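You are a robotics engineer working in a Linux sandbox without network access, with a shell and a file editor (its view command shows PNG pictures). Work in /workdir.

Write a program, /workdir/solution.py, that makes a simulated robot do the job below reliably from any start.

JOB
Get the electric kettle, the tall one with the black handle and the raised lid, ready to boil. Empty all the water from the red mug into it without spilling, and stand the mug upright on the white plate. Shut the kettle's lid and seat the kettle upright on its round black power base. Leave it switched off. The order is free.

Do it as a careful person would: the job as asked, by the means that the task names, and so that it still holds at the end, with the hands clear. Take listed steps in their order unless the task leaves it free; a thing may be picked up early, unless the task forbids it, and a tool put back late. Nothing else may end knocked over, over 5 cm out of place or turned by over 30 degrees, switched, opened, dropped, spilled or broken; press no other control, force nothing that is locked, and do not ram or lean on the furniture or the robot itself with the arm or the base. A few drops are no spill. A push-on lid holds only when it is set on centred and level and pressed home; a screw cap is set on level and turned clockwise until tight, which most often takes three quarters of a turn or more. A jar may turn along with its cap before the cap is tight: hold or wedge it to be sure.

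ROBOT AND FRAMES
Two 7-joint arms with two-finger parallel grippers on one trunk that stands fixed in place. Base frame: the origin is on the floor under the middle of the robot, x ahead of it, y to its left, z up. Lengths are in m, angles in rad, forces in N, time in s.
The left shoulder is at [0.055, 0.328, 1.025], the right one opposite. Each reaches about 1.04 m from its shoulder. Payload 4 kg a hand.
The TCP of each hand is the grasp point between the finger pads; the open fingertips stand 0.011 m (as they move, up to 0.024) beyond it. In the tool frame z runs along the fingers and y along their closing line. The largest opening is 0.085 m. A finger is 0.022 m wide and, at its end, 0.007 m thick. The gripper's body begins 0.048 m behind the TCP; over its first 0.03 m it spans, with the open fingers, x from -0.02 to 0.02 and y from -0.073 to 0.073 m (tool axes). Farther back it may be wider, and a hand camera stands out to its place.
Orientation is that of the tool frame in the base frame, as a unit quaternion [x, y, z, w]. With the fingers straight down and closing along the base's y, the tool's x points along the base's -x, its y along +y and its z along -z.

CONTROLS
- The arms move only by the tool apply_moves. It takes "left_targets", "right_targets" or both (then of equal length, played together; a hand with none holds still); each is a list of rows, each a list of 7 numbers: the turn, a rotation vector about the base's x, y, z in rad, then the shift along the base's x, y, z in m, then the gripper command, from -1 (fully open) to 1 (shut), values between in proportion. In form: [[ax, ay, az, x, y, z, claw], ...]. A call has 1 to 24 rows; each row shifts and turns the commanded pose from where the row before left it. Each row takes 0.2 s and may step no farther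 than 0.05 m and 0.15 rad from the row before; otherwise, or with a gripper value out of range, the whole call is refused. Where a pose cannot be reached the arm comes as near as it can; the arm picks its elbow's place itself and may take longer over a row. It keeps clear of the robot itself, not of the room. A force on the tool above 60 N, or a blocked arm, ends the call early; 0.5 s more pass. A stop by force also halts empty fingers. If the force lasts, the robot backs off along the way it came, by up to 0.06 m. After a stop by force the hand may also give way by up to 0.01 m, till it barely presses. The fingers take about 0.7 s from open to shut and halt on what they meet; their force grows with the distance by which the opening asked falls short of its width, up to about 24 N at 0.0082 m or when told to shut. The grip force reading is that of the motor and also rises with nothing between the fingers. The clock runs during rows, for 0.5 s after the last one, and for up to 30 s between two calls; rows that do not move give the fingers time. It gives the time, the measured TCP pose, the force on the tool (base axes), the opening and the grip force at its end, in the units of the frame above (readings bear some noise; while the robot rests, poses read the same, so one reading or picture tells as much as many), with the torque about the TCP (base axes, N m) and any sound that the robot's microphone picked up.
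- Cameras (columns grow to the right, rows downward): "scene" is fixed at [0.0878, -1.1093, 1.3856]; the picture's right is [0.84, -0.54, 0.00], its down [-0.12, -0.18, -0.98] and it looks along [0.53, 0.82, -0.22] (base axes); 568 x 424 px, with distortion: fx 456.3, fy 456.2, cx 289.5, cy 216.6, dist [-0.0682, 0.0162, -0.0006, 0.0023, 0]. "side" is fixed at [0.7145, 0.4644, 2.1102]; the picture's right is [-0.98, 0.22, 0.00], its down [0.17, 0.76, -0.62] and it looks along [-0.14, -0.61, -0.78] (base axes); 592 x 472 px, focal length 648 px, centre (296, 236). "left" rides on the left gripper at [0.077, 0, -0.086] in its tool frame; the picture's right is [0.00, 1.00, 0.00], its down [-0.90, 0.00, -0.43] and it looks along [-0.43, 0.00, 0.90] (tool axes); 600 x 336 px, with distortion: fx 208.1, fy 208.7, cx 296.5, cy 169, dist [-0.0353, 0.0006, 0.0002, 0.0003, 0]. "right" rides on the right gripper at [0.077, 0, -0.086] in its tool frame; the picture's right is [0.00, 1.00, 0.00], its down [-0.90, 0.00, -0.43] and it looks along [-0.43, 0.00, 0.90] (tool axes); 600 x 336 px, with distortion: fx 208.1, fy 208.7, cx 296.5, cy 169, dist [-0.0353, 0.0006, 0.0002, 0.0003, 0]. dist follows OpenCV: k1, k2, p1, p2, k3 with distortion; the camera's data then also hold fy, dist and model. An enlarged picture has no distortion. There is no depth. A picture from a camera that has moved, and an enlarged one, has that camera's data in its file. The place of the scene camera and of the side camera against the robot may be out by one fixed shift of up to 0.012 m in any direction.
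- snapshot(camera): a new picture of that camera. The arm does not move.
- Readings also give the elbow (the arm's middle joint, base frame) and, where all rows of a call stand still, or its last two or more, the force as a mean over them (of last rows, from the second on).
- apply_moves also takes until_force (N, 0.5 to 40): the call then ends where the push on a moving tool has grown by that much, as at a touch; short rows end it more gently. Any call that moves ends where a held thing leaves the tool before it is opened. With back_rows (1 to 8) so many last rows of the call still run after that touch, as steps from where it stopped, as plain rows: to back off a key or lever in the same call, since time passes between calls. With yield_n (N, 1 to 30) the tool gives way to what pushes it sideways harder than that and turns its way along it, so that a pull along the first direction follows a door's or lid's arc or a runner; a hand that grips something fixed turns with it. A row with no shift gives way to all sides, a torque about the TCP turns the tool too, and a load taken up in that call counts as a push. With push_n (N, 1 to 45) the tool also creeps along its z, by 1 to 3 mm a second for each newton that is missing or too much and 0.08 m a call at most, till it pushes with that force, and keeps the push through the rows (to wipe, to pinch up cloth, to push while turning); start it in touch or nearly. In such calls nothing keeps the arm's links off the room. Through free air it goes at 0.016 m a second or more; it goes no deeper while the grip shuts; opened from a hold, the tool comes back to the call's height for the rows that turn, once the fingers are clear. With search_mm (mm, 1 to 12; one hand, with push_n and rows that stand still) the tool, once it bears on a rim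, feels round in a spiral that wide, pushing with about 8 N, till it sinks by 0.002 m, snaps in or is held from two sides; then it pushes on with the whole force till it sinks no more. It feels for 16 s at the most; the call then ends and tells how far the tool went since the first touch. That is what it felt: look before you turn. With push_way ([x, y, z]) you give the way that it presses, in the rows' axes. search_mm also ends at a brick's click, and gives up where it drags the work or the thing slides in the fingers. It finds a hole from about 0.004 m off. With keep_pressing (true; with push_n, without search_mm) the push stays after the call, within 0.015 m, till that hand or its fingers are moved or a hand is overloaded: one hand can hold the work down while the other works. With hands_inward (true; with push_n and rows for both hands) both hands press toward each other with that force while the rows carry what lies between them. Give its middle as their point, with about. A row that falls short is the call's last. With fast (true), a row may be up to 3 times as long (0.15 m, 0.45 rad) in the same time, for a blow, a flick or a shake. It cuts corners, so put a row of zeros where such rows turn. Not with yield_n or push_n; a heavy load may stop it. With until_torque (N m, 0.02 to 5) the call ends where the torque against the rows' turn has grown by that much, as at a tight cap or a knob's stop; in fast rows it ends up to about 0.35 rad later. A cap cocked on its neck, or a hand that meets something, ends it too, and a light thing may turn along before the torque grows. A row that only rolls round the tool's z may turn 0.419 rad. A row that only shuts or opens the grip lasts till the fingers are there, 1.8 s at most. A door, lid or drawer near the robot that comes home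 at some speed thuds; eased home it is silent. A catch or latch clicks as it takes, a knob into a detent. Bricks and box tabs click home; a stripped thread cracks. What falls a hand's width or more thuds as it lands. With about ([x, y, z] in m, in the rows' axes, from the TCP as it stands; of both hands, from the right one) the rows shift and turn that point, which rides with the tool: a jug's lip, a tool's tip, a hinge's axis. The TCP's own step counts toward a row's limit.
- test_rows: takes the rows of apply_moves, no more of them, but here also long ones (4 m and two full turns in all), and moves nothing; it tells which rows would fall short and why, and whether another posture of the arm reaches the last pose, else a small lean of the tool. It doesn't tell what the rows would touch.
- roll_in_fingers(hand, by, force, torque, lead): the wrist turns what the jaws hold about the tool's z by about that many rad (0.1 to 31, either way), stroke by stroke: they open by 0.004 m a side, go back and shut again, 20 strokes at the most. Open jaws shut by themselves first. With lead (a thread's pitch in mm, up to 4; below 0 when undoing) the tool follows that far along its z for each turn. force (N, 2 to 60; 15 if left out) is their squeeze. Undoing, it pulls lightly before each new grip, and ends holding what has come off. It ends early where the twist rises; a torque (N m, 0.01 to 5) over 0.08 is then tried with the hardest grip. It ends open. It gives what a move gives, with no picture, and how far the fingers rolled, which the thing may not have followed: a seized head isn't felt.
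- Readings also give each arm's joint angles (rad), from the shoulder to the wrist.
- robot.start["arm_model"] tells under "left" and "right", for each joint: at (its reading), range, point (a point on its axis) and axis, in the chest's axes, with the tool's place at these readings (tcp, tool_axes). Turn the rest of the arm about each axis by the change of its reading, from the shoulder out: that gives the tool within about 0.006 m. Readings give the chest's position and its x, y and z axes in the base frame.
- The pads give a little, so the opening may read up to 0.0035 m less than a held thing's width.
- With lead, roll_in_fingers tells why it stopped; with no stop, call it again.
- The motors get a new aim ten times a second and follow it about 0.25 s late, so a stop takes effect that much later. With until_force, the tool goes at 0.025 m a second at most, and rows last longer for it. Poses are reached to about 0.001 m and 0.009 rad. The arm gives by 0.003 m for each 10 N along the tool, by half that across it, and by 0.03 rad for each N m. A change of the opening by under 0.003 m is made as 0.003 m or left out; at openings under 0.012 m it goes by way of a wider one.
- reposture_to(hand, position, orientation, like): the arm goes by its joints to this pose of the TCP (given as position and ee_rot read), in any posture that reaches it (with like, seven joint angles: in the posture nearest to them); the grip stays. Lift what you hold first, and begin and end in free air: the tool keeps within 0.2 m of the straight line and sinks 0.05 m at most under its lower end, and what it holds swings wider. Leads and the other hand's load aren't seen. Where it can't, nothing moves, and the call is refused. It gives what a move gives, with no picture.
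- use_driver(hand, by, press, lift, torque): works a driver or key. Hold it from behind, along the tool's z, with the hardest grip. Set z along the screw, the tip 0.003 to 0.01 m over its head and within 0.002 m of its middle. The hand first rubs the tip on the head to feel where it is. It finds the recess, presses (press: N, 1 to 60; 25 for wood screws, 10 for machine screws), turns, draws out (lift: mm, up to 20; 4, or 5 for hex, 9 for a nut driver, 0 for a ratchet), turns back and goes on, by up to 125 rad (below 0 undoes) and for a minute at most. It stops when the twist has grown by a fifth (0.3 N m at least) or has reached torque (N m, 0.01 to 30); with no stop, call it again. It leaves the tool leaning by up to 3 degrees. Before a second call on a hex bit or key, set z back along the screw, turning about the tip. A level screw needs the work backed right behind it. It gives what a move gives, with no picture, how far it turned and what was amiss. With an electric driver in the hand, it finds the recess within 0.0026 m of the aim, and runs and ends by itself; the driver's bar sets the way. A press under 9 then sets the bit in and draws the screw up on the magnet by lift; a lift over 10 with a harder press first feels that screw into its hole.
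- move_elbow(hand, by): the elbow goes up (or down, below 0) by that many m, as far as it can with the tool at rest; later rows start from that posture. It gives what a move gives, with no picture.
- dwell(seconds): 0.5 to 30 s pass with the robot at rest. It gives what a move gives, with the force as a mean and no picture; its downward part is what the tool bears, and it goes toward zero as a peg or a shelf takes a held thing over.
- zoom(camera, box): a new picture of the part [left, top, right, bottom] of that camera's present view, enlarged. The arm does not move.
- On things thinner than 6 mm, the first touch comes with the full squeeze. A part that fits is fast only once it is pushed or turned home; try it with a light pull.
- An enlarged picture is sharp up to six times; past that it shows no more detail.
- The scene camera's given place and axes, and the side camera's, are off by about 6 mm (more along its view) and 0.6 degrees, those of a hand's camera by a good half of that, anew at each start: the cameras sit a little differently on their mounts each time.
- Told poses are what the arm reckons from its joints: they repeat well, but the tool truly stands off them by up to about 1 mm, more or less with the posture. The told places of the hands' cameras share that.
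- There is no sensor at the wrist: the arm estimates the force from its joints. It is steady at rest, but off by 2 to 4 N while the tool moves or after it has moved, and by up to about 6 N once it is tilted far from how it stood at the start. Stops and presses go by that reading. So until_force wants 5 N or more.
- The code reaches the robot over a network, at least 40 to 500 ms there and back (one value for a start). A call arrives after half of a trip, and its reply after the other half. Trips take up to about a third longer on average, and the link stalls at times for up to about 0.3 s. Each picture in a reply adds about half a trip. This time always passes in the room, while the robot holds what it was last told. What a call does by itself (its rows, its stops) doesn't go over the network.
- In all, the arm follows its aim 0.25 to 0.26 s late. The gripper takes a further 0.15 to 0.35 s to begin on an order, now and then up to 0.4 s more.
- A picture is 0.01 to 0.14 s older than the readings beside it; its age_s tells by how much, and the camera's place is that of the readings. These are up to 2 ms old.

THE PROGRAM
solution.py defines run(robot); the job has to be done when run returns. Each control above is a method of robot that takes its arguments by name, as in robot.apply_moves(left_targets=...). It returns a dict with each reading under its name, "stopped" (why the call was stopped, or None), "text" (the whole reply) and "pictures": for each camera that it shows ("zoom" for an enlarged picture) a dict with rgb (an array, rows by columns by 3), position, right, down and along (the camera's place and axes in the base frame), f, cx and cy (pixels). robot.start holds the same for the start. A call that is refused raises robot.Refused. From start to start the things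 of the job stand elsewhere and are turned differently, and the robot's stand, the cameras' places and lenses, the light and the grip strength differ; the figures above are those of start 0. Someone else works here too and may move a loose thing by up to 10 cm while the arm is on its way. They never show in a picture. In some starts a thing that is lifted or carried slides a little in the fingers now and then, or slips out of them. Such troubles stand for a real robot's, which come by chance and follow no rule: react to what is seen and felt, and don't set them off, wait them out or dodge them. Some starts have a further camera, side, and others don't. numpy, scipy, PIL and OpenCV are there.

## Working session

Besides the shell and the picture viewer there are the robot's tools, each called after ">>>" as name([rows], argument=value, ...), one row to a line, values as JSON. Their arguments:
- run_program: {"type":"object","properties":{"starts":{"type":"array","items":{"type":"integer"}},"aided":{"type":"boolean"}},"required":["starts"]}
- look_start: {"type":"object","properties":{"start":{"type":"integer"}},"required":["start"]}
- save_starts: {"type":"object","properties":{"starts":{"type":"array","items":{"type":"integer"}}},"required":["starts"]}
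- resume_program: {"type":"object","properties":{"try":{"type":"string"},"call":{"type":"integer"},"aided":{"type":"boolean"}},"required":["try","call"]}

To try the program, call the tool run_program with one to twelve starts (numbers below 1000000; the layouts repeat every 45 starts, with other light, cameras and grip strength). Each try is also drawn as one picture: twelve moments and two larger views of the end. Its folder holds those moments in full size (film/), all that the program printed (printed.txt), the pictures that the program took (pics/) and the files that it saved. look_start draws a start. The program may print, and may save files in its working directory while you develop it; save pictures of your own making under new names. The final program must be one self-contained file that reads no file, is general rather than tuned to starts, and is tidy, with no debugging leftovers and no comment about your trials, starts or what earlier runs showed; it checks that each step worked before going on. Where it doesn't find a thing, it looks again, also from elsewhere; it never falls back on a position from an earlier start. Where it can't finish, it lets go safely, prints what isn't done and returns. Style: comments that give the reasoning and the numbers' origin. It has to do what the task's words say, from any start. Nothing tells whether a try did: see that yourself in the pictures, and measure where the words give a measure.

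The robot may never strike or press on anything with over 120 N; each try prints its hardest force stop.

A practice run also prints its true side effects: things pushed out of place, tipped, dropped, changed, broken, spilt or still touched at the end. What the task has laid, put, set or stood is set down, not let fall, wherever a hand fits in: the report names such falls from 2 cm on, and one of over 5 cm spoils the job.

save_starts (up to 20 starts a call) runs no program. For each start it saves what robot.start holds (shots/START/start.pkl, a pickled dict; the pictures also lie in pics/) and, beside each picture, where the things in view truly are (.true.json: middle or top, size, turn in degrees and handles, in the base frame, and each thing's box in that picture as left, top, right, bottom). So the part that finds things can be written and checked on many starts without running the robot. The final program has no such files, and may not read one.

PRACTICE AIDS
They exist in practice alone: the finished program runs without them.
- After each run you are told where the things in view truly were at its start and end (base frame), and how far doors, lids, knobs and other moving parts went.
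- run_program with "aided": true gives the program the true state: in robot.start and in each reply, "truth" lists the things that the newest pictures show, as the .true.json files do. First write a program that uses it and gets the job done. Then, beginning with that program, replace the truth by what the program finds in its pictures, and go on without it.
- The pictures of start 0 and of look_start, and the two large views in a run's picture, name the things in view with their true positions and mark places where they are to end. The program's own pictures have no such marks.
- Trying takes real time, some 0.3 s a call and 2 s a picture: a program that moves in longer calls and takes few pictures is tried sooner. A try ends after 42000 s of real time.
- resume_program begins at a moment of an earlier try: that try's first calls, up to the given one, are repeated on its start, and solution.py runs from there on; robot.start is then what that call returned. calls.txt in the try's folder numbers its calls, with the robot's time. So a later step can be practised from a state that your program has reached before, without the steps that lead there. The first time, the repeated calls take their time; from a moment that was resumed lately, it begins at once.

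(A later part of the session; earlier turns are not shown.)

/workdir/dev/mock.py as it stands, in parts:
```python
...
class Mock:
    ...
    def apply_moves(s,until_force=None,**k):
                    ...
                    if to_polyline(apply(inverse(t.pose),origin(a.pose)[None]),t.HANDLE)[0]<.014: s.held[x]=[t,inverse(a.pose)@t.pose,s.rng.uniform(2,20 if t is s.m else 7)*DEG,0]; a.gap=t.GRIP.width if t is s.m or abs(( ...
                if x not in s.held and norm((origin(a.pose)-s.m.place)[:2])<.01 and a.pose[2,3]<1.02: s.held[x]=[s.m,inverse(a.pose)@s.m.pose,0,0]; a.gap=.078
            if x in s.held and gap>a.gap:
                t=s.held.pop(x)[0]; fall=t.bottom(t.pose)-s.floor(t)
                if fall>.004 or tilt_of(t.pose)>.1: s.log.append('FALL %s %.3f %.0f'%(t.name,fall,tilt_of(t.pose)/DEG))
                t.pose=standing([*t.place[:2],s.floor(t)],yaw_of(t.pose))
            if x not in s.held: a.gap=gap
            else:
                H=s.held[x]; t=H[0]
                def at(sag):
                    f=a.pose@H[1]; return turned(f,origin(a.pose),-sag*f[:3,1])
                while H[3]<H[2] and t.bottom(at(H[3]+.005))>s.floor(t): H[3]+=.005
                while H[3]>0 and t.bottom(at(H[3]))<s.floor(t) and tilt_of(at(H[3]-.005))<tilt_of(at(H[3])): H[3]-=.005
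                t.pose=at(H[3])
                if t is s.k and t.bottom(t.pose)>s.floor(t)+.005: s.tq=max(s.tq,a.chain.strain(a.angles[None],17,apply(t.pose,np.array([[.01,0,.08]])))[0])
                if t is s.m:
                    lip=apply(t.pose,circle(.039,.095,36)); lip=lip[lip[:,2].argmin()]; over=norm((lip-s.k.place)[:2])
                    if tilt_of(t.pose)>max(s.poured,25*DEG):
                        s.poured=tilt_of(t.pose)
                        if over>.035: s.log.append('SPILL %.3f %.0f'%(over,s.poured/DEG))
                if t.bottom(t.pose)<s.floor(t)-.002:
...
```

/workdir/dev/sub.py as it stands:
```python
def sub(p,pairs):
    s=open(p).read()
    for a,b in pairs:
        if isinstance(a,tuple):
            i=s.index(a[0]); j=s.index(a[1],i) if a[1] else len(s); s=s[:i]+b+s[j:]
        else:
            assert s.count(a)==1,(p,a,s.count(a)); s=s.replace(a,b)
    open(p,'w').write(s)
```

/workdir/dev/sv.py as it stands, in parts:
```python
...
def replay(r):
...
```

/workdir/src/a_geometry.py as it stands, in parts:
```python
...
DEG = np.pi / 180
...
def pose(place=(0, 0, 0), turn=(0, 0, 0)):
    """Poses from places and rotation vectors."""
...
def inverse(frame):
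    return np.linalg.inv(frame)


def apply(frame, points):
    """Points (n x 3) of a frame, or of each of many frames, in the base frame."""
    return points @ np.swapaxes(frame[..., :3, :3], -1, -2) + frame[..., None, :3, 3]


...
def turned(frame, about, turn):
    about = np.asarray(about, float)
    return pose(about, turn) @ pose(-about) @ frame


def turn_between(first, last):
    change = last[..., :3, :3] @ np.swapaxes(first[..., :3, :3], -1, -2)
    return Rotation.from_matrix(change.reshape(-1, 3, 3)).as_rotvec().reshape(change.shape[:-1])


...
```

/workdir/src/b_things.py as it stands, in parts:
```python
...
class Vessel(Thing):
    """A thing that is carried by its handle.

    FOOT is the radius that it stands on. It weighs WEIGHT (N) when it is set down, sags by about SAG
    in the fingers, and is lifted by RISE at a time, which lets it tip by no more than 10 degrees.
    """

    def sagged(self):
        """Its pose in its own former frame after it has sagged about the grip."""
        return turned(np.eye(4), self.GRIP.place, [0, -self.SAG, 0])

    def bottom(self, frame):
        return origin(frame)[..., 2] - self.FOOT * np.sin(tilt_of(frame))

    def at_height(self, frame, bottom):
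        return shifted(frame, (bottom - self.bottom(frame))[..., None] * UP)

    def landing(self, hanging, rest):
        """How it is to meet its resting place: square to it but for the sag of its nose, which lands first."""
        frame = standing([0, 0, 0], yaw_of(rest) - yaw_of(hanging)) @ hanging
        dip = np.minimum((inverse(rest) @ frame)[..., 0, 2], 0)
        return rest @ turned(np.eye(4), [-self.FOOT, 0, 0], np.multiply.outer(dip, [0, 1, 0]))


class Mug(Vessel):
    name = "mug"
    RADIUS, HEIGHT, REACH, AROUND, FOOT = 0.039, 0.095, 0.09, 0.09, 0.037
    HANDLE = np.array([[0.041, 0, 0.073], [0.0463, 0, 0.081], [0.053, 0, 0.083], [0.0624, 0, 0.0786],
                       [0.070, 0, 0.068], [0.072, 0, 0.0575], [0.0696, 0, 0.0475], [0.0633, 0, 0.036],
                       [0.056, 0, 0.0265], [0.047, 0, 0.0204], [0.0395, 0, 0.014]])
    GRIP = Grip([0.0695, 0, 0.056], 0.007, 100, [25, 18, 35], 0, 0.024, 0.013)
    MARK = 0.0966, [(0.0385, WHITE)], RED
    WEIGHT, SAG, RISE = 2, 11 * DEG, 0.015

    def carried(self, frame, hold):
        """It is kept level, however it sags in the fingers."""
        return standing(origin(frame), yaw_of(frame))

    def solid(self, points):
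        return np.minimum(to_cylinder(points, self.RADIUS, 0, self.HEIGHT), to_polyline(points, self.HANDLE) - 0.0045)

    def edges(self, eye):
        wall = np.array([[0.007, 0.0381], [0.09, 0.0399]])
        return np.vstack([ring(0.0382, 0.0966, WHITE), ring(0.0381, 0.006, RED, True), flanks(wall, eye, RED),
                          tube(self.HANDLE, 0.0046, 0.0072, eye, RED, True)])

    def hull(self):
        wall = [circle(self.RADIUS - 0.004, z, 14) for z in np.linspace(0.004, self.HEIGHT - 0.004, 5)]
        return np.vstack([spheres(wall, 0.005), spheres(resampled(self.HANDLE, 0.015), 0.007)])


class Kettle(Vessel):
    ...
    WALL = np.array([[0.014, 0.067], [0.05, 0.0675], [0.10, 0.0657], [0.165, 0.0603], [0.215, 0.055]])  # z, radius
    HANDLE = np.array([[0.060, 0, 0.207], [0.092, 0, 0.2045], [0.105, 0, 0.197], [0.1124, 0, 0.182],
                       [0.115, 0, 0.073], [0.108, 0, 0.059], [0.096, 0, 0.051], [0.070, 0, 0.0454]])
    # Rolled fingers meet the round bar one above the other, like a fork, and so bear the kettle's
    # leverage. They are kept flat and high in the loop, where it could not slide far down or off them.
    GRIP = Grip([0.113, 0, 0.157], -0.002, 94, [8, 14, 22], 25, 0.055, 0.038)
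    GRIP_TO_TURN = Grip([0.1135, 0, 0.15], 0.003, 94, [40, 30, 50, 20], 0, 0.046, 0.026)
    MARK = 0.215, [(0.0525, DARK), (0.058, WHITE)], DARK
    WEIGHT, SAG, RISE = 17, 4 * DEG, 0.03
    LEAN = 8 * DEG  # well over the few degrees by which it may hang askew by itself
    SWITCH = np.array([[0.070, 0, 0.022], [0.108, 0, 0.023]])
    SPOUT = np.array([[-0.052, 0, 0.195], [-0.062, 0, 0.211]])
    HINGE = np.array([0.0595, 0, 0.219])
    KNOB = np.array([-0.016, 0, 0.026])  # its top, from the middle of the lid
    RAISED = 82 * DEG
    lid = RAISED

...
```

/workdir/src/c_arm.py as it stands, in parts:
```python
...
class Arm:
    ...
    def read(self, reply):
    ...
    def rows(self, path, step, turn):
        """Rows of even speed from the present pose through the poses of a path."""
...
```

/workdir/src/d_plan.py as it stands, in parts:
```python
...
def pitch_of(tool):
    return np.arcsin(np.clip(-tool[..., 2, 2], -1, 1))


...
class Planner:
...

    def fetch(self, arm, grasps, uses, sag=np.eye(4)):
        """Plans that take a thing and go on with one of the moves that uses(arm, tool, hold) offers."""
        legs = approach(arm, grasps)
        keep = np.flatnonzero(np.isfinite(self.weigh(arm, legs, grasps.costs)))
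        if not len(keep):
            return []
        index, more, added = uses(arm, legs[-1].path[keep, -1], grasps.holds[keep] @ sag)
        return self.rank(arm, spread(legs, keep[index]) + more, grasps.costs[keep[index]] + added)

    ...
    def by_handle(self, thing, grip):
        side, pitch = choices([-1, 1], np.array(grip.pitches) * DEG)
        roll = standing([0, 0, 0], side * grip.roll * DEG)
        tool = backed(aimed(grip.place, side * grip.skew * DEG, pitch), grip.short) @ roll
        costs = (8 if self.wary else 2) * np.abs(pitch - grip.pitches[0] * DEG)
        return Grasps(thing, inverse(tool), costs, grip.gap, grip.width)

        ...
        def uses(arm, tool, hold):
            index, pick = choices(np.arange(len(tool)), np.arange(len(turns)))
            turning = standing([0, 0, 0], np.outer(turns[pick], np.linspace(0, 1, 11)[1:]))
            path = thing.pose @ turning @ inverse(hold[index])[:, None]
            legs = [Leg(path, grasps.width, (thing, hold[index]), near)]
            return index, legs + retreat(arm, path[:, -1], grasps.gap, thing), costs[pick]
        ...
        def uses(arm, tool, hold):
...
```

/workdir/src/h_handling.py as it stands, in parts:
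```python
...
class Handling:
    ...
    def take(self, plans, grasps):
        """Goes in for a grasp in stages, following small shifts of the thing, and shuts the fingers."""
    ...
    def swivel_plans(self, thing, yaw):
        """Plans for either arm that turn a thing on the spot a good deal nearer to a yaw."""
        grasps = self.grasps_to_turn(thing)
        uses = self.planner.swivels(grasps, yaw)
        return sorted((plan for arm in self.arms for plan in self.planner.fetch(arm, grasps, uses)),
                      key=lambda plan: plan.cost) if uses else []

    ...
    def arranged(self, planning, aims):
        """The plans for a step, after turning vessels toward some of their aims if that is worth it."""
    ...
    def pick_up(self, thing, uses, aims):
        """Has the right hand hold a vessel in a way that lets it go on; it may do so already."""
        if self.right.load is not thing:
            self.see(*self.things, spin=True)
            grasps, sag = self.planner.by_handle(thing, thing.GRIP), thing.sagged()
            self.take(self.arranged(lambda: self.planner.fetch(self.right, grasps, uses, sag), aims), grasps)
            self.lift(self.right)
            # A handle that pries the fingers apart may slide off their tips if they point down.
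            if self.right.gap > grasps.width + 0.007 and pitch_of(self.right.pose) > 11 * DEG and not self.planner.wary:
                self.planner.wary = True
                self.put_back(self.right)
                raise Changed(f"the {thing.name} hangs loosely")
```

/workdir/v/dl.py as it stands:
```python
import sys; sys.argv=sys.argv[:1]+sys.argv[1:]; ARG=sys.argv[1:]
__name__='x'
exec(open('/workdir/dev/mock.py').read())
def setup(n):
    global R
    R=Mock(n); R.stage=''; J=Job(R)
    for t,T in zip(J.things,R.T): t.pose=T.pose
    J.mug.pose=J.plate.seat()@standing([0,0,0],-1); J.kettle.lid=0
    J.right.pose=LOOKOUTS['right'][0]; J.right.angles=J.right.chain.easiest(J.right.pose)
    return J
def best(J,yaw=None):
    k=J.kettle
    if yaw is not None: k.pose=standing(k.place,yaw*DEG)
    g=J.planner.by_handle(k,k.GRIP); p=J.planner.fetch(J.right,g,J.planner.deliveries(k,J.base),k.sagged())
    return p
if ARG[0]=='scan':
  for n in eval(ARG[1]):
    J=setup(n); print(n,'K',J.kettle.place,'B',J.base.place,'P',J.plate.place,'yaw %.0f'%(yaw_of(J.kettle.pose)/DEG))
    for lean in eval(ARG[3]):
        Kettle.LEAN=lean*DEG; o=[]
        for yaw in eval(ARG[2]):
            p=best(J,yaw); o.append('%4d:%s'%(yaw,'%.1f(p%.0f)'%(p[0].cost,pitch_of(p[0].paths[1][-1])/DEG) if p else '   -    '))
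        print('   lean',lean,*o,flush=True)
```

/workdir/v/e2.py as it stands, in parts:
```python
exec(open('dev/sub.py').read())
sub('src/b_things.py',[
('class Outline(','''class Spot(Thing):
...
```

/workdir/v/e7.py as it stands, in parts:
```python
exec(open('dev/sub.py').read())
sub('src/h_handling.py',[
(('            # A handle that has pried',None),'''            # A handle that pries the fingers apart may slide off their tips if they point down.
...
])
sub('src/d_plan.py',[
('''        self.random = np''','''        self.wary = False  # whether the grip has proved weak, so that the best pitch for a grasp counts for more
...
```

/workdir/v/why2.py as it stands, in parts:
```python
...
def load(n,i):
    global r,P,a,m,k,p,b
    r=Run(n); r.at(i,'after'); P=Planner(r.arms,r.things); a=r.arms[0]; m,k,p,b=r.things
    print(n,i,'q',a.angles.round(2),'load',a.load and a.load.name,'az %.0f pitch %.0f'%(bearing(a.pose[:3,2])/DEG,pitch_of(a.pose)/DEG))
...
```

```bash
cd /workdir && grep -v "look \(mug\|plate\|power base\) ok\|stops so far\|seat_kettle$\|convey right" runs/030_start24/out.txt | sed -n '/^  30[0-9]/,$p' | cut -c1-170 | head -70; for r in runs/030_*; do echo "== $r"; sed -n '/seat_kettle/,$p' $r/out.txt | grep "kettle ok.*HELD\|go_on\|plan right" | awk '/plan/{printf "\n  plan az%s p%s:", $8,$10} /go_on/{printf " [%s]",$4} /HELD/{printf " %s,%s,%s,%s", $10,$11,substr($13,7,2),$(NF-3)}' | sed 's/\/[-0-9]*//g' | cut -c1-330; echo; done
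```

```text
  304 [361/267]    look kettle ok a0.64/1526 e(-3 1 -0) y82/81 t0/0  3.0s #69
  308 [366/271]    look kettle ok a0.64/1428 e(-3 0 -0) y81/81 t0/0  0.7s #70
  314 [368/271] lift right F [-2.  1.  0.] gap 0.0381
  318 [373/275]    look kettle ok a0.63/1120 e(-2 -0 -0) y76/75 t1/0  HELD gap0.0387 F[ -2.   0. -16.] tq0.85 z0.034 0.9s #71
  322 [378/279]    look kettle ok a0.63/1085 e(-2 -1 1) y69/68 t3/3  HELD gap0.0384 F[ -2.  -1. -16.] tq0.83 z0.032 0.9s #72
  324 [383/283]    look kettle ok a0.63/1107 e(-2 0 0) y68/68 t8/8  HELD gap0.0384 F[ -3.   0. -15.] tq0.83 z0.030 0.9s #73
  324 [383/283]    go_on 12.4
  327 [389/287]    look kettle ok a0.63/1087 e(-2 -0 0) y68/68 t8/8  HELD gap0.0384 F[ -2.   0. -17.] tq0.83 z0.044 0.9s #74
  334 [397/294]    look kettle ok a0.62/1095 e(-2 1 0) y64/64 t10/9  HELD gap0.0372 F[ -2.   0. -16.] tq0.92 z0.045 0.9s #76
  341 [405/301]    look kettle ok a0.63/975 e(-3 2 0) y59/59 t12/11  HELD gap0.0353 F[ -1.  -0. -16.] tq1.04 z0.040 0.8s #78
  341 [408/304] RETRY the kettle has slid in the fingers [ -1.  -0. -16.] 0.0353
  341 [408/304]    go_on 13.8
  345 [410/304]     > appl stopped in row 3 (right hand): the arm was blocked; the commanded pose is now the measured one
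  345 [410/304] RETRY stopped in row 3 (right hand): the arm was blocked; the commanded pose is now the measured one [  0.  -0. -14.] 0.0353
  345 [410/304]    go_on 16.2
  348 [412/304]     > appl stopped in row 5 (right hand): the arm was blocked; the commanded pose is now the measured one
  348 [412/304] RETRY stopped in row 5 (right hand): the arm was blocked; the commanded pose is now the measured one [  0.   2. -11.] 0.0353
  348 [412/304]    go_on 16.4
  350 [414/304]     > appl stopped in row 5 (right hand): the arm was blocked; the commanded pose is now the measured one
  350 [414/304] RETRY stopped in row 5 (right hand): the arm was blocked; the commanded pose is now the measured one [  2.   2. -11.] 0.0353
  350 [414/304]    go_on 14.9
  352 [416/304]     > appl stopped in row 5 (right hand): the arm was blocked; the commanded pose is now the measured one
  352 [416/304] RETRY stopped in row 5 (right hand): the arm was blocked; the commanded pose is now the measured one [ -1.   1. -10.] 0.0353
  352 [416/304]    go_on 14.3
  354 [418/304]     > appl stopped in row 5 (right hand): the arm was blocked; the commanded pose is now the measured one
  354 [418/304] RETRY stopped in row 5 (right hand): the arm was blocked; the commanded pose is now the measured one [ -0.   1. -11.] 0.0353
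  354 [418/304]    go_on 13.7
  356 [420/304] RETRY the arm fell short [ -1.  -0. -17.] 0.0353
  356 [420/304]    go_on 12.5
  359 [422/304]     > appl stopped in row 5 (right hand): the arm was blocked; the commanded pose is now the measured one
  359 [422/304] RETRY stopped in row 5 (right hand): the arm was blocked; the commanded pose is now the measured one [ -0.   0. -14.] 0.0353
  359 [422/304]    go_on 14.5
  360 [424/304] RETRY the arm fell short [ -2.  -2. -16.] 0.0353
  360 [424/304]    go_on 12.1
  363 [426/304]     > appl stopped in row 5 (right hand): the arm was blocked; the commanded pose is now the measured one
  363 [426/304] RETRY stopped in row 5 (right hand): the arm was blocked; the commanded pose is now the measured one [  0.   1. -14.] 0.0353
  363 [426/304]    go_on 12.8
  365 [432/308]    look kettle ok a0.61/958 e(-3 2 0) y59/59 t11/11  HELD gap0.0353 F[ -2.   0. -17.] tq1.02 z0.021 0.8s #80
  368 [441/316]    look kettle ok a0.60/989 e(-3 3 2) y59/60 t10/10  HELD gap0.0353 F[ -2.  -1. -18.] tq0.97 z0.066 0.8s #82
  372 [449/323]    look kettle ok a0.65/901 e(-3 2 0) y60/60 t8/8  HELD gap0.0353 F[ -2.  -1. -16.] tq1.03 z0.041 0.8s #84
  372 [452/326]    end pose: tilt 0 yaw 60 [0.    0.    0.016] q [-0.4  0.7 -0.3  1.6  2.8  0.7 -2.3]
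  372 [452/326] set_down right  F [ -2.  -1. -16.] gap 0.0353
  376 [457/330]    look kettle ok a0.63/816 e(-3 2 0) y62/62 t1/1  HELD gap0.0353 F[ -2.   1. -14.] tq1.06 z0.017 0.7s #86
  386 [462/330] release right  F [ 4.  0. -1.] gap 0.0344
  389 [467/334]    look kettle ok a0.66/767 e(-3 1 -0) y61/61 t0/0  2.3s #87
  394 [468/334]    exit 0.4 [-0.067  0.044  0.   ]
  396 [474/338]    look kettle ok a0.59/1126 e(-2 2 -0) y61/61 t0/0  2.2s #88
  402 [475/338] stands_on kettle power base 
  402 [479/342]    look kettle ok a0.65/1372 e(-3 2 0) y61/61 t0/0  0.8s #89
  402 [482/345]    on seat [0.003 0.    0.002] tilt 0.1 True
  407 [484/345] place_mug
  407 [484/345] stands_on mug plate 
  407 [492/353]    on seat [-0.    -0.001 -0.   ] tilt 0.3 True
  407 [492/353] stands_on kettle power base 
  407 [496/357]    look kettle ok a0.69/1517 e(-3 1 -1) y61/61 t0/0  0.9s #93
  407 [500/361]    on seat [ 0.003 -0.     0.001] tilt 0.4 True
Done: mug emptied and on the plate, lid shut, kettle on its base.
  407 [500/361] end
== runs/030_start1371

  plan az70 p14: y-16,t3,41,tq0.92 y-12,t6,41,tq0.91 [4.9] y-12,t9,41,tq0.91 y-66,t9,39,tq0.90 y-121,t9,39,tq0.98 [2.6] y-121,t9,39,tq0.98 y-126,t8,39,tq0.94 y-130,t9,39,tq0.93 y-132,t4,39,tq1.04

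== runs/030_start14

  plan az65 p22: y153,t4,40,tq0.91 y150,t6,41,tq0.90 [3.4] y147,t7,41,tq0.90 [4.2] y147,t8,42,tq0.90 y124,t9,42,tq0.86 y101,t9,42,tq0.97 y101,t4,40,tq1.11

== runs/030_start15

  plan az29 p14: y115,t4,41,tq0.84 y111,t6,41,tq0.79 [0.9] y111,t9,41,tq0.80 y106,t9,41,tq0.79 y101,t9,41,tq0.86 y101,t6,41,tq0.84

== runs/030_start24

  plan az-12 p22: y76,t1,38,tq0.85 y69,t3,38,tq0.83 y68,t8,38,tq0.83 [12.4] y68,t8,38,tq0.83 y64,t10,37,tq0.92 y59,t12,35,tq1.04 [13.8] [16.2] [16.4] [14.9] [14.3] [13.7] [12.5] [14.5] [12.1] [12.8] y59,t11,35,tq1.02 y59,t10,35,tq0.97 y60,t8,35,tq1.03 y62,t1,35,tq1.06

== runs/030_start28

  plan az51 p22: y136,t2,38,tq0.72 y133,t6,39,tq0.83 [2.2] y133,t8,39,tq0.85 y111,t8,39,tq0.77 y90,t8,39,tq0.94 y92,t2,39,tq1.06

== runs/030_start34

  plan az44 p22: y131,t4,42,tq0.86 y128,t6,42,tq0.94 y127,t8,42,tq0.99 [5.2] y125,t8,42,tq0.97 y113,t10,48,tq0.83 [5.1] y114,t13,48,tq0.90 y103,t13,48,tq0.88 y92,t12,48,tq0.98 y92,t8,46,tq1.08
  plan az0 p7: y87,t6,42,tq0.96 y81,t8,42,tq0.92 y82,t10,42,tq0.91 [13.4] y82,t11,42,tq0.91 y87,t10,42,tq0.93 y91,t11,42,tq0.96 y92,t7,41,tq1.06

== runs/030_start36

  plan az65 p22: y-23,t3,38,tq0.80 y-19,t4,38,tq0.78 [2.7] y-17,t7,38,tq0.76 y-64,t8,38,tq0.87 y-111,t8,38,tq0.88 y-114,t3,39,tq0.95

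== runs/030_start37

  plan az-75 p50:
  plan az41 p22: y130,t4,41,tq0.60 y126,t5,41,tq0.73 y124,t7,42,tq0.81 [3.5] y123,t9,42,tq0.82 y122,t9,42,tq0.82 y120,t10,42,tq0.90 y122,t5,42,tq1.03

== runs/030_start4

  plan az-12 p8: y73,t2,38,tq0.79 y69,t5,38,tq0.81 [1.7] y69,t8,38,tq0.81 y64,t8,38,tq0.91 y60,t9,38,tq0.96 y64,t3,38,tq0.98

== runs/030_start5

  plan az-13 p40:
  plan az78 p22: y164,t4,41,tq0.46 y160,t5,41,tq0.50 y160,t9,41,tq0.59 [4.2] y160,t9,41,tq0.58 y140,t9,41,tq0.71 y121,t9,41,tq0.94 y123,t5,41,tq1.08

== runs/030_start8

  plan az-9 p22: y80,t3,40,tq0.80 y76,t5,40,tq0.87 [5.3] y73,t6,40,tq0.90 [16.1] y73,t8,40,tq0.81 y67,t7,41,tq0.89 [18.7] [18.9] [19.8] [19.7] [20.5] [20.0] [none] y76,t3,40,tq1.00
  plan az-13 p22: y76,t3,40,tq0.80 y73,t5,40,tq0.87 [11.6] y70,t5,41,tq0.83 [none] y84,t4,42,tq0.87
  plan az-11 p22: y79,t3,40,tq0.79 y75,t5,40,tq0.86 y72,t6,41,tq0.92 [none] y86,t4,41,tq0.85

== runs/030_start842

  plan az92 p14: y178,t6,43,tq0.69 y174,t7,43,tq0.68 y174,t10,43,tq0.74 [3.4] y174,t10,43,tq0.71 y143,t10,43,tq0.82 y110,t10,43,tq1.01 y113,t7,43,tq0.85
```

```bash
cd /workdir && cat > v/kh2.py <<'EOF'
exec(open('/workdir/dev/replay.py').read())
for d in sorted(glob.glob('/workdir/runs/%s_*'%sys.argv[1])):
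    LOG,_=pickle.load(open(d+'/log.pkl','rb')); rows=[]; first=None
    for e in LOG:
        if e['what']=='look' and e['thing']=='kettle':
            p,q,gap,ld,hold=e['after']['arms']['right']
            if ld!='kettle': first=None; continue
            if first is None: first=e['before']['arms']['right'][4]; rows.append('\n   p%.0f side%+d:'%(pitch_of(inverse(first))/DEG,np.sign(first[2,1])))
            s=np.sign(first[2,1]); rel=inverse(first)@hold; r=turn_between(np.eye(4),rel)/DEG
            bar=(apply(rel,np.array([[.113,0,.157]]))[0]-[.113,0,.157])*1000
            rows.append('(b%.0f s%.0f t%.0f|%.0f %.0f %.0f)'%(r[2]*s,-r[1],r[0]*s,bar[0],bar[1]*s,bar[2]))
    print(os.path.basename(d),*rows)
EOF
python3 v/kh2.py 030 | cut -c1-260
```

```text
030_start1371 
   p14 side+1: (b8 s4 t-6|1 -1 -3) (b12 s4 t-9|1 -1 -3) (b12 s4 t-9|1 -1 -3) (b12 s1 t-8|0 -0 -6) (b12 s1 t-7|-1 -2 -5) (b12 s1 t-7|-1 -2 -5) (b12 s1 t-8|-1 -2 -6) (b12 s1 t-8|-1 -2 -6) (b10 s1 t-6|-1 -3 -5)
030_start14 
   p22 side-1: (b5 s4 t-6|2 -0 -2) (b9 s5 t-10|2 0 -3) (b12 s5 t-12|2 0 -3) (b13 s5 t-13|2 0 -3) (b13 s5 t-14|4 -0 -4) (b13 s4 t-14|5 -2 -5) (b12 s3 t-13|5 -2 -6)
030_start15 
   p14 side-1: (b8 s4 t-6|0 -1 -2) (b13 s4 t-10|0 0 -3) (b13 s4 t-10|1 -0 -2) (b13 s4 t-10|1 0 -2) (b13 s4 t-10|1 -0 -2) (b13 s4 t-10|1 -1 -2)
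030_start24 
   p22 side-1: (b6 s1 t-8|-0 0 -4) (b12 s0 t-13|-0 0 -4) (b13 s-0 t-13|-0 1 -4) (b13 s0 t-13|-0 1 -4) (b12 s-2 t-12|-1 0 -4) (b12 s-5 t-9|-1 2 -5) (b13 s-4 t-9|-1 2 -5) (b13 s-5 t-9|2 2 -2) (b13 s-5 t-9|1 2 -5) (b11 s-5 t-8|-1 2 -5)
030_start28 
   p22 side-1: (b8 s1 t-6|2 -0 -1) (b12 s1 t-8|1 -0 -1) (b12 s1 t-8|2 0 -1) (b11 s1 t-9|3 -0 -1) (b11 s0 t-8|3 -2 -1) (b9 s1 t-7|3 -2 -1)
030_start34 
   p22 side-1: (b6 s5 t-6|2 -0 -3) (b11 s5 t-10|3 -0 -3) (b11 s5 t-11|3 -0 -3) (b14 s5 t-13|3 0 -3) (b15 s10 t-16|3 -1 -2) (b15 s10 t-16|3 -1 -2) (b15 s10 t-16|3 -1 -2) (b15 s10 t-16|3 -2 -2) (b14 s8 t-16|4 -1 -2) 
   p8 side-1: (b7 s4 t-5|3 -0 -3) (b13 s4 t-9|2 -0 -3) (b13 s5 t-10|2 0 -3) (b13 s4 t-10|2 1 -3) (b13 s4 t-10|1 -0 -4) (b13 s4 t-10|2 0 -3) (b12 s3 t-4|3 -1 -4)
030_start36 
   p22 side+1: (b5 s1 t-4|1 1 -0) (b10 s1 t-8|1 1 0) (b11 s1 t-10|1 2 0) (b12 s1 t-9|-1 1 1) (b11 s1 t-9|0 -1 -1) (b8 s1 t-7|2 -1 0)
030_start37 
   p22 side-1: (b6 s4 t-6|2 -1 -2) (b10 s5 t-9|1 -0 -2) (b12 s5 t-11|1 -0 -2) (b13 s5 t-13|2 0 -3) (b14 s5 t-13|2 0 -3) (b14 s5 t-13|2 0 -3) (b14 s5 t-13|2 1 -3) (b11 s5 t-11|2 1 -2) 
   p22 side-1: (b5 s4 t-6|2 -0 -3) (b10 s4 t-11|2 -0 -3) (b12 s4 t-13|2 0 -3) (b13 s4 t-14|2 -0 -3) (b13 s4 t-14|2 0 -3) (b13 s4 t-14|2 0 -3) (b12 s4 t-13|2 2 -4)
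030_start4 
   p8 side-1: (b8 s0 t-6|2 1 -1) (b12 s-0 t-9|1 1 -1) (b12 s-0 t-9|1 1 -1) (b12 s-0 t-9|2 -0 -2) (b12 s0 t-9|2 -1 -1) (b8 s0 t-6|2 -2 -1)
030_start5 
   p22 side-1: (b8 s4 t-8|2 -0 -2) (b13 s4 t-13|2 -0 -2) (b13 s4 t-13|2 -0 -3) (b13 s4 t-13|2 -0 -3) (b13 s4 t-13|3 0 -3) (b13 s4 t-13|2 -0 -4) (b11 s4 t-12|4 0 -3)
030_start8 
   p22 side-1: (b5 s2 t-5|0 0 -2) (b9 s3 t-9|1 0 -2) (b12 s3 t-12|1 0 -2) (b12 s3 t-12|1 1 -2) (b12 s3 t-14|0 -0 -2) (b2 s3 t-6|10 -1 -7) 
   p22 side-1: (b5 s3 t-6|1 -1 -2) (b9 s3 t-9|1 -0 -2) (b12 s4 t-13|1 0 -2) (b9 s4 t-11|1 0 -2) 
   p22 side-1: (b5 s2 t-5|0 -0 -2) (b9 s3 t-9|0 0 -2) (b11 s3 t-12|1 0 -2) (b9 s4 t-10|0 0 -2)
030_start842 
   p14 side-1: (b8 s7 t-7|1 -1 -3) (b13 s6 t-11|1 -1 -3) (b13 s6 t-11|1 -1 -3) (b13 s6 t-11|1 -1 -3) (b13 s6 t-11|1 -1 -3) (b13 s5 t-11|0 -1 -3) (b11 s7 t-8|1 -1 -3)
```

```bash
cd /workdir && python3 - <<'EOF'
exec(open('dev/sub.py').read())
sub('src/b_things.py',[
(('''    FOOT is the radius that it stands on.''','''    def bottom(self, frame):'''),'''    FOOT is the radius that it stands on. It weighs WEIGHT (N) when it is set down, and is lifted by RISE
    at a time, which lets it tip by no more than 10 degrees. As it is lifted it turns about the grip by
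    about GIVE, in degrees about its own axes as seen with the hand on its right (-y) side.
    """

    def settled(self, holds):
        """Its poses in the tool frame after it has given way."""
        side = np.sign(holds[:, 2, 1])
        mirror = np.column_stack([side, np.ones_like(side), side])
        return holds @ turned(np.eye(4), self.GRIP.place, mirror * self.GIVE * DEG)

'''),
('WEIGHT, SAG, RISE = 2, 11 * DEG, 0.015','WEIGHT, RISE, GIVE = 2, 0.015, [0, -11, 0]'),
('WEIGHT, SAG, RISE = 17, 4 * DEG, 0.03','WEIGHT, RISE, GIVE = 17, 0.03, [-11, -4, 13]'),
])
sub('src/d_plan.py',[
('def fetch(self, arm, grasps, uses, sag=np.eye(4)):','def fetch(self, arm, grasps, uses, lifting):'),
('''        index, more, added = uses(arm, legs[-1].path[keep, -1], grasps.holds[keep] @ sag)
''','''        holds = grasps.thing.settled(grasps.holds) if lifting else grasps.holds
        index, more, added = uses(arm, legs[-1].path[keep, -1], holds[keep])
'''),
])
sub('src/h_handling.py',[
('self.planner.fetch(arm, grasps, uses)),','self.planner.fetch(arm, grasps, uses, False)),'),
('''            grasps, sag = self.planner.by_handle(thing, thing.GRIP), thing.sagged()
            self.take(self.arranged(lambda: self.planner.fetch(self.right, grasps, uses, sag), aims), grasps)
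''','''            grasps = self.planner.by_handle(thing, thing.GRIP)
            self.take(self.arranged(lambda: self.planner.fetch(self.right, grasps, uses, True), aims), grasps)
'''),
])
sub('dev/mock.py',[
('''                H=s.held[x]; t=H[0]
''','''                H=s.held[x]; t=H[0]
                if t is s.k and a.gap>.03:
                    if len(H)<5: H+=[0,np.array([s.rng.uniform(-14,-8),0,s.rng.uniform(11,15)])*DEG*np.sign(H[1][2,1])/50]
                    while H[4]<50 and np.sign(H[1][2,1])*(a.pose@H[1])[2,1]>(.02+.0012*H[4]): H[4]+=1; H[1]=H[1]@turned(np.eye(4),t.GRIP.place,H[5])
'''),
])
sub('v/dl.py',[('J.base),k.sagged())','J.base),True)'),
("Kettle.LEAN=lean*DEG; o=[]","Kettle.LEAN=lean*DEG; Kettle.GIVE=[-11,-4,13] if lean else [0,-4,0]; o=[]")])
EOF
(python3 v/dl.py scan "[4,24,14,34,21]" "[40,70,100,130,160,-170,-140,-110,-80,-50]" "[0,5,8]" > v/o1.txt & python3 v/dl.py scan "[8,5,37,19,30]" "[40,70,100,130,160,-170,-140,-110,-80,-50]" "[0,5,8]" > v/o2.txt; wait); cat v/o1.txt v/o2.txt
```

```text
4 K [ 0.55  -0.061  0.92 ] B [ 0.793 -0.346  0.92 ] P [ 0.569 -0.555  0.92 ] yaw 23
   lean 0   40:   -       70:1.1(p8)  100:0.8(p14)  130:2.2(p22)  160:2.0(p22) -170:0.7(p8) -140:2.0(p8) -110:1.4(p14)  -80:   -      -50:1.1(p22)
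   lean 5   40:   -       70:2.2(p8)  100:1.9(p22)  130:   -      160:   -     -170:1.2(p14) -140:2.8(p8) -110:3.9(p22)  -80:   -      -50:2.0(p22)
   lean 8   40:   -       70:2.4(p14)  100:2.1(p22)  130:   -      160:   -     -170:1.3(p14) -140:3.0(p8) -110:12.9(p22)  -80:   -      -50:2.3(p22)
24 K [ 0.587 -0.082  0.92 ] B [ 0.798 -0.621  0.92 ] P [ 0.511 -0.579  0.92 ] yaw 29
   lean 0   40:   -       70:1.9(p22)  100:1.5(p22)  130:2.4(p22)  160:2.0(p22) -170:1.1(p8) -140:1.7(p8) -110:1.7(p14)  -80:2.9(p22)  -50:1.6(p22)
   lean 5   40:   -       70:3.9(p22)  100:2.2(p22)  130:   -      160:4.3(p22) -170:2.1(p22) -140:2.5(p14) -110:4.0(p22)  -80:   -      -50:2.9(p22)
   lean 8   40:   -       70:4.4(p22)  100:3.2(p22)  130:   -      160:5.7(p22) -170:2.2(p22) -140:2.8(p8) -110:14.1(p22)  -80:   -      -50:3.2(p22)
14 K [ 0.565 -0.013  0.92 ] B [ 0.931 -0.565  0.92 ] P [ 0.603 -0.442  0.92 ] yaw 159
   lean 0   40:   -       70:7.1(p8)  100:4.9(p8)  130:8.9(p14)  160:6.3(p14) -170:4.4(p8) -140:4.3(p8) -110:6.5(p8)  -80:13.1(p22)  -50:2.9(p8)
   lean 5   40:   -       70:9.3(p22)  100:6.1(p22)  130:   -      160:   -     -170:5.6(p22) -140:5.4(p22) -110:8.2(p22)  -80:   -      -50:3.6(p22)
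   lean 8   40:   -       70:10.1(p22)  100:6.9(p22)  130:   -      160:   -     -170:5.1(p22) -140:5.7(p14) -110:8.8(p22)  -80:   -      -50:3.9(p22)
34 K [0.674 0.031 0.92 ] B [ 0.932 -0.375  0.92 ] P [ 0.636 -0.492  0.92 ] yaw 138
   lean 0   40:   -       70:   -      100:2.0(p22)  130:1.9(p14)  160:1.8(p14) -170:1.8(p14) -140:1.6(p8) -110:2.3(p14)  -80:2.5(p8)  -50:1.7(p14)
   lean 5   40:   -       70:51.1(p8)  100:5.0(p22)  130:2.9(p22)  160:2.8(p22) -170:2.3(p22) -140:2.1(p14) -110:3.8(p22)  -80:3.9(p22)  -50:2.5(p22)
   lean 8   40:   -       70:51.1(p8)  100:5.1(p22)  130:3.0(p22)  160:2.8(p22) -170:2.2(p22) -140:2.1(p8) -110:4.1(p22)  -80:5.0(p22)  -50:2.5(p22)
21 K [ 0.592 -0.     0.92 ] B [ 0.907 -0.599  0.92 ] P [ 0.566 -0.551  0.92 ] yaw -83
   lean 0   40:   -       70:5.9(p22)  100:2.4(p14)  130:3.3(p14)  160:3.2(p14) -170:2.6(p14) -140:2.9(p8) -110:4.3(p14)  -80:5.0(p14)  -50:2.3(p8)
   lean 5   40:   -       70:13.2(p22)  100:4.6(p22)  130:4.6(p22)  160:5.0(p22) -170:3.7(p22) -140:3.4(p14) -110:6.9(p22)  -80:   -      -50:3.0(p22)
   lean 8   40:   -       70:15.4(p8)  100:5.6(p22)  130:4.4(p22)  160:4.3(p22) -170:2.8(p22) -140:3.2(p14) -110:7.3(p22)  -80:   -      -50:3.2(p22)
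8 K [ 0.48  -0.257  0.92 ] B [ 0.76  -0.835  0.92 ] P [ 0.436 -0.734  0.92 ] yaw 5
   lean 0   40:3.3(p22)   70:3.9(p22)  100:   -      130:   -      160:3.7(p8) -170:3.0(p14) -140:5.6(p22) -110:   -      -80:   -      -50:1.8(p22)
   lean 5   40:7.6(p22)   70:7.2(p22)  100:   -      130:   -      160:4.4(p22) -170:4.4(p8) -140:   -     -110:   -      -80:   -      -50:6.8(p22)
   lean 8   40:14.5(p22)   70:10.9(p22)  100:   -      130:   -      160:4.2(p22) -170:4.5(p8) -140:   -     -110:   -      -80:   -      -50:10.3(p22)
5 K [0.609 0.033 0.92 ] B [ 0.939 -0.388  0.92 ] P [ 0.636 -0.393  0.92 ] yaw 80
   lean 0   40:   -       70:8.5(p22)  100:2.3(p14)  130:2.8(p14)  160:3.0(p14) -170:2.5(p14) -140:2.3(p8) -110:3.3(p14)  -80:4.1(p14)  -50:1.9(p14)
   lean 5   40:   -       70:13.3(p8)  100:4.5(p22)  130:4.3(p22)  160:4.7(p22) -170:4.1(p22) -140:2.7(p14) -110:5.6(p22)  -80:7.8(p14)  -50:2.6(p22)
   lean 8   40:   -       70:15.8(p8)  100:4.1(p22)  130:4.2(p22)  160:4.5(p22) -170:3.2(p22) -140:2.6(p14) -110:5.9(p22)  -80:7.2(p22)  -50:2.9(p22)
37 K [ 0.574 -0.22   0.92 ] B [ 0.895 -0.474  0.92 ] P [ 0.612 -0.656  0.92 ] yaw 96
   lean 0   40:3.8(p22)   70:1.6(p22)  100:4.1(p22)  130:   -      160:2.1(p14) -170:2.5(p8) -140:2.5(p14) -110:   -      -80:4.6(p22)  -50:1.5(p22)
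   lean 5   40:10.5(p14)   70:3.2(p22)  100:   -      130:   -      160:2.8(p22) -170:3.0(p8) -140:3.7(p14) -110:   -      -80:   -      -50:3.2(p22)
   lean 8   40:8.6(p8)   70:6.6(p14)  100:   -      130:   -      160:3.1(p22) -170:3.2(p8) -140:4.0(p22) -110:   -      -80:   -      -50:7.0(p22)
19 K [ 0.575 -0.054  0.92 ] B [ 0.881 -0.627  0.92 ] P [ 0.549 -0.519  0.92 ] yaw -45
   lean 0   40:   -       70:2.5(p22)  100:2.2(p14)  130:3.5(p22)  160:2.6(p22) -170:1.6(p14) -140:2.0(p8) -110:4.0(p14)  -80:5.1(p22)  -50:1.9(p22)
   lean 5   40:   -       70:4.6(p22)  100:3.2(p22)  130:   -      160:4.5(p22) -170:2.6(p22) -140:3.1(p8) -110:5.8(p22)  -80:   -      -50:2.9(p22)
   lean 8   40:   -       70:6.0(p22)  100:5.2(p22)  130:   -      160:   -     -170:2.4(p22) -140:3.2(p8) -110:9.4(p22)  -80:   -      -50:3.3(p22)
30 K [0.643 0.066 0.92 ] B [ 0.885 -0.441  0.92 ] P [ 0.638 -0.405  0.92 ] yaw -10
   lean 0   40:   -       70:   -      100:2.1(p22)  130:1.1(p22)  160:1.2(p22) -170:0.7(p8) -140:2.6(p22) -110:1.0(p8)  -80:1.9(p22)  -50:1.4(p22)
   lean 5   40:   -       70:   -      100:4.7(p22)  130:2.1(p22)  160:2.7(p22) -170:2.2(p22) -140:2.7(p8) -110:1.6(p14)  -80:3.6(p22)  -50:2.2(p22)
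   lean 8   40:   -       70:   -      100:5.0(p22)  130:2.3(p22)  160:2.7(p22) -170:3.3(p22) -140:2.8(p8) -110:1.6(p22)  -80:3.6(p22)  -50:2.4(p22)
```

```bash
cd /workdir && grep -h "plan right" runs/026_start15/out.txt runs/028_start1371/out.txt | tail -12; sed -i 's/\[:3\]))/[:2]))/' v/fork.py; (time python3 v/fork.py "show(grid(pitch=[8,14,22],lean=[0,3,6,9],F=[21,26],mu=[.03,.1,.2],dur=[1.2]),['pitch','lean','F'],3)") 2>&1 | cut -c1-150
```

```text
   33 [65/56]    plan right cost 1.4 az 89 pitch 89
  127 [108/84]    plan right cost 2.5 az 51 pitch 35
  247 [246/192]    plan right cost 0.9 az -15 pitch 40
  275 [268/208]    plan right cost 0.2 az 45 pitch 55
  292 [309/241]    plan right cost 1.4 az 29 pitch 22
  382 [410/314]    plan right cost 0.8 az 84 pitch 14
   41 [55/46]    plan right cost 0.7 az 11 pitch 40
  138 [89/66]    plan right cost 3.2 az 75 pitch 25
  285 [194/141]    plan right cost 1.3 az 45 pitch 40
  313 [210/150]    plan right cost 0.5 az 45 pitch 45
  336 [244/174]    plan right cost 2.4 az 68 pitch 14
  593 [435/322]    plan right cost 3.2 az 94 pitch 8
Traceback (most recent call last):
  File "/workdir/v/fork.py", line 51, in <module>
    if __name__=='__main__': exec(sys.argv[1])
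                             ~~~~^^^^^^^^^^^^^
  File "<string>", line 1, in <module>
  File "/workdir/v/fork.py", line 48, in show
    a,b,out=sim(C)
            ~~~^^^
  File "/workdir/v/fork.py", line 23, in sim
    tip=fingertip(gap); c=np.zeros((n,2,1,3)); c[...,1]=sgn*(gap[:,None,None]/2+.005); c[...,2]=(tip-.022)[:,None,None]
        ^^^^^^^^^
NameError: name 'fingertip' is not defined

real	0m1.535s
user	0m0.735s
sys	0m0.118s
```

```bash
cd /workdir && for r in 026 027 028; do python3 v/kh2.py $r | cut -c1-230; done | grep -v "^0" | awk 'NF>2' | sort | head -60
```

```text
   p14 side+1: (b-2 s-1 t2|1 1 -0) (b-2 s-1 t2|1 1 -1) (b-1 s-1 t1|2 2 -1) (b1 s-0 t-0|2 2 -1) (b2 s-1 t-1|1 1 -0)
   p14 side+1: (b0 s-0 t-1|2 -1 -0) (b0 s-0 t-1|3 -1 -0) (b1 s-0 t-1|3 -1 -1) (b1 s0 t-1|3 -2 -0) (b2 s0 t-1|4 -3 -1)
   p14 side+1: (b1 s4 t-2|1 1 -0) (b1 s4 t-2|2 1 -1) (b1 s4 t-2|2 1 -1) (b1 s4 t-2|2 1 -1) (b1 s4 t-2|2 1 -1) 
   p14 side-1: (b-1 s-2 t0|4 1 -3) (b-1 s-2 t0|4 1 -2) (b-0 s-2 t-0|4 1 -3) (b1 s-1 t-1|4 1 -2) (b2 s-1 t-1|5 1 -2) 
   p14 side-1: (b1 s-0 t-1|-1 0 0) (b1 s-0 t-1|-0 1 0) (b2 s-0 t-2|0 1 0) (b2 s-0 t-2|1 1 -0) (b2 s0 t-2|0 0 1)
   p14 side-1: (b1 s-0 t-1|1 0 -0) (b1 s-0 t-1|1 0 -0) (b2 s0 t-1|0 -0 0) (b3 s-0 t-2|1 -0 -5) (b3 s-0 t-3|1 -1 -6)
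   p14 side-1: (b1 s-1 t-1|1 1 -1) (b1 s-0 t-1|0 0 0) (b2 s-0 t-1|1 1 0) (b2 s-0 t-2|1 1 0) (b3 s-0 t-2|1 0 -0)
   p14 side-1: (b1 s3 t-1|1 0 -1) (b1 s4 t-1|1 -1 -2) (b3 s5 t-3|2 1 -2) (b6 s5 t-5|1 1 -2) (b6 s5 t-5|1 0 -2) (b7 s5 t-6|2 -0 -2) (b9 s5 t-7|1 0 -3) (b10 s5 t-8|2 0 -2)
   p14 side-1: (b1 s3 t-1|3 0 -1) (b0 s4 t-1|3 0 -3) (b2 s4 t-2|3 -0 -3) (b3 s5 t-3|4 -1 -3) (b3 s5 t-3|4 -1 -3) (b3 s5 t-3|4 -1 -3) (b3 s5 t-3|4 -1 -3) (b4 s5 t-4|4 -1 -3)
   p14 side-1: (b1 s4 t-1|1 0 -2) (b-1 s4 t-2|2 3 -4) (b-2 s2 t-5|-2 3 -4) (b-0 s3 t-6|3 2 -4) (b1 s3 t-8|3 2 -5)
   p14 side-1: (b2 s5 t-2|2 0 -3) (b2 s5 t-2|2 -0 -2) (b2 s5 t-2|2 0 -3) (b2 s5 t-2|2 0 -3) (b4 s5 t-3|2 -0 -2) (b4 s5 t-3|2 -0 -3)
   p22 side+1: (b1 s-1 t-1|1 -0 -0) (b1 s-0 t-1|1 -0 -0) (b0 s-0 t0|1 -1 -0) (b-1 s-1 t-1|3 -1 -2) (b2 s-0 t-2|2 -1 -1)
   p22 side+1: (b1 s-1 t-1|2 -0 -0) (b1 s-0 t-1|2 -0 -0) (b0 s-0 t-0|2 -0 -0) (b2 s-0 t-1|2 -0 -2) (b3 s-0 t-2|2 -1 -2) 
   p22 side+1: (b1 s2 t-1|2 1 -1) (b1 s2 t-1|3 -0 -2) (b2 s3 t-2|2 1 -1) (b3 s3 t-2|3 0 -1) (b4 s4 t-3|4 0 -1)
   p22 side+1: (b2 s0 t-1|2 2 -1) (b2 s0 t-1|1 2 -1) (b2 s1 t-0|3 0 -0) (b6 s2 t-3|4 1 0) (b6 s1 t-4|5 2 -1) (b7 s1 t-4|5 2 -1) (b8 s1 t-5|5 3 -2) (b9 s1 t-6|5 2 -1)
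   p22 side-1: (b-6 s9 t-5|2 1 -4) (b-6 s9 t-5|2 1 -4) (b-6 s9 t-5|2 1 -4) (b-6 s9 t-5|2 1 -4) 
   p22 side-1: (b1 s-0 t-1|1 -0 -1) (b1 s-0 t-1|1 -0 -1) (b1 s-0 t-1|1 1 -1) (b2 s1 t-2|1 1 -1) (b2 s1 t-2|1 1 -1)
   p22 side-1: (b1 s-0 t-1|1 1 -1) (b1 s-0 t-1|1 1 -1) (b2 s-1 t-2|1 -1 -1) (b3 s-1 t-2|2 -1 -0) (b3 s-1 t-2|1 -1 0)
   p22 side-1: (b1 s-0 t-1|2 -0 -0) (b1 s-0 t-1|1 0 -1) (b1 s-0 t-1|1 0 -1) (b2 s-0 t-1|1 -1 -0) (b2 s-0 t-2|2 -0 0)
   p22 side-1: (b1 s-1 t-1|1 -1 -0) (b1 s-0 t-1|1 -1 -0) (b-0 s-1 t0|1 -2 -0) (b0 s-1 t-1|3 -3 -2) (b1 s-1 t-1|3 -2 -1)
   p22 side-1: (b1 s-1 t-1|1 0 0) (b1 s-0 t-1|1 0 -0) (b1 s-0 t-1|1 0 -1) (b2 s-1 t-1|2 1 -1) (b2 s-1 t-2|2 1 -1)
   p22 side-1: (b1 s-1 t-1|2 1 -0) (b1 s-1 t-1|2 0 -1) (b1 s-0 t-1|3 0 -0) (b2 s-0 t-2|2 0 -0) (b3 s-0 t-2|2 0 -0)
   p22 side-1: (b1 s-1 t-1|3 1 -1) (b-0 s-3 t-2|2 4 -7) (b2 s-3 t-4|3 5 -8) (b1 s-3 t-5|4 10 -11) (b2 s-3 t-6|4 9 -11)
   p22 side-1: (b1 s-2 t-1|3 1 -4) (b1 s-2 t-1|2 0 -4) (b2 s-2 t-2|3 1 -4) (b2 s-2 t-2|3 1 -3) (b2 s-2 t-1|2 2 -2)
   p22 side-1: (b1 s0 t-1|-0 -0 -1) (b1 s1 t-1|0 -0 -1) (b2 s2 t-3|2 -0 -4) (b1 s1 t-5|1 6 -6) (b3 s1 t-7|1 5 -7)
   p22 side-1: (b1 s1 t-1|-1 1 -0) (b-3 s2 t-4|-0 3 -5) (b-0 s3 t-6|1 4 -5) (b2 s2 t-7|-0 3 -5) (b2 s3 t-7|0 4 -5) (b3 s3 t-8|0 5 -5) (b4 s3 t-8|-0 5 -5) (b3 s3 t-10|-0 8 -7)
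   p22 side-1: (b1 s1 t-1|1 1 -0) (b1 s1 t-1|1 1 -1) (b2 s2 t-2|1 -1 -1) (b3 s2 t-2|0 -1 -1) (b3 s2 t-3|1 -2 -1)
   p22 side-1: (b1 s5 t-2|2 0 -3) (b1 s5 t-2|2 1 -3) (b2 s5 t-3|2 0 -3) (b3 s5 t-4|3 -1 -2) (b4 s5 t-4|3 -1 -2)
   p22 side-1: (b2 s3 t-1|1 0 -1) (b1 s3 t-1|1 0 -1) (b1 s4 t-1|3 -1 -2) (b2 s4 t-3|2 0 -2) (b3 s4 t-3|2 1 -3)
   p22 side-1: (b2 s3 t-2|1 1 -1) (b1 s4 t-2|1 -0 -1) (b2 s4 t-2|2 -0 -2) (b2 s4 t-2|1 0 -2) (b3 s4 t-2|2 0 -1) 
   p23 side-1: (b1 s0 t-1|0 2 -2) (b1 s0 t-1|0 1 -0) (b1 s0 t-1|-2 0 0) (b2 s1 t-2|-1 0 1) (b2 s1 t-2|-1 1 1)
   p8 side+1: (b1 s1 t-1|1 0 -0) (b1 s1 t-1|0 0 -0) (b1 s1 t-1|0 0 0) (b2 s1 t-1|-1 1 -0) (b2 s2 t-1|-0 1 -0)
   p8 side+1: (b1 s5 t-1|0 0 -2) (b1 s5 t-1|0 -0 -2) (b2 s6 t-2|-1 -1 -2) (b2 s5 t-1|-2 -3 -2) (b3 s6 t-2|-1 -4 -2)
   p8 side-1: (b-1 s-1 t-0|3 1 -3) (b-2 s-1 t-0|4 1 -3) (b-1 s-1 t-0|4 2 -2) (b1 s-1 t-2|4 2 -3) (b1 s-1 t-2|4 2 -2)
   p8 side-1: (b-1 s-1 t0|4 0 -3) (b-1 s-1 t-0|5 1 -3) (b0 s-1 t-1|5 1 -3) (b1 s-0 t-2|4 1 -3) (b2 s-1 t-2|5 1 -3) 
   p8 side-1: (b-1 s-2 t1|5 -0 -3) (b-2 s-2 t1|5 1 -4) (b-1 s-2 t0|5 2 -3) (b0 s-2 t-1|5 2 -3) (b1 s-2 t-2|5 2 -3) 
   p8 side-1: (b0 s-1 t-1|2 0 -1) (b1 s-1 t-1|2 1 -1) (b2 s-1 t-1|2 1 -1) (b3 s-0 t-3|3 0 -0) (b4 s-1 t-3|3 1 -0)
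   p8 side-1: (b1 s-0 t-1|1 0 -1) (b1 s-0 t-1|1 1 -0) (b3 s-0 t-2|2 0 -1) (b5 s-0 t-4|3 -0 -1) (b5 s-0 t-4|2 -0 -2) (b5 s0 t-4|3 0 -2) (b6 s0 t-4|2 -0 -2) (b6 s0 t-4|2 -0 -2) 
   p8 side-1: (b1 s-0 t-1|2 0 -1) (b1 s-1 t-1|1 0 -1) (b0 s-0 t-0|1 -0 0) (b-1 s0 t0|2 -1 -3) (b-1 s-0 t0|2 -2 -2)
   p8 side-1: (b1 s4 t-1|1 -0 -2) (b1 s4 t-1|1 -1 -1) (b0 s6 t-2|1 0 -3) (b2 s6 t-3|1 1 -5) (b2 s6 t-4|2 1 -5)
   p8 side-1: (b1 s7 t-1|1 -1 -3) (b1 s7 t-2|0 -1 -4) (b1 s7 t-1|0 -1 -3) (b-8 s10 t-5|3 -3 -5) (b-9 s10 t-5|2 -3 -6) (b-12 s9 t-8|2 -3 -6) (b-18 s8 t-14|2 -6 -7) (b-18 s7 t-14|2 -6 -7) (b-16 s7 t-16|2 -6 -7) (b-12 s7 t-20|2 -7 -6
```

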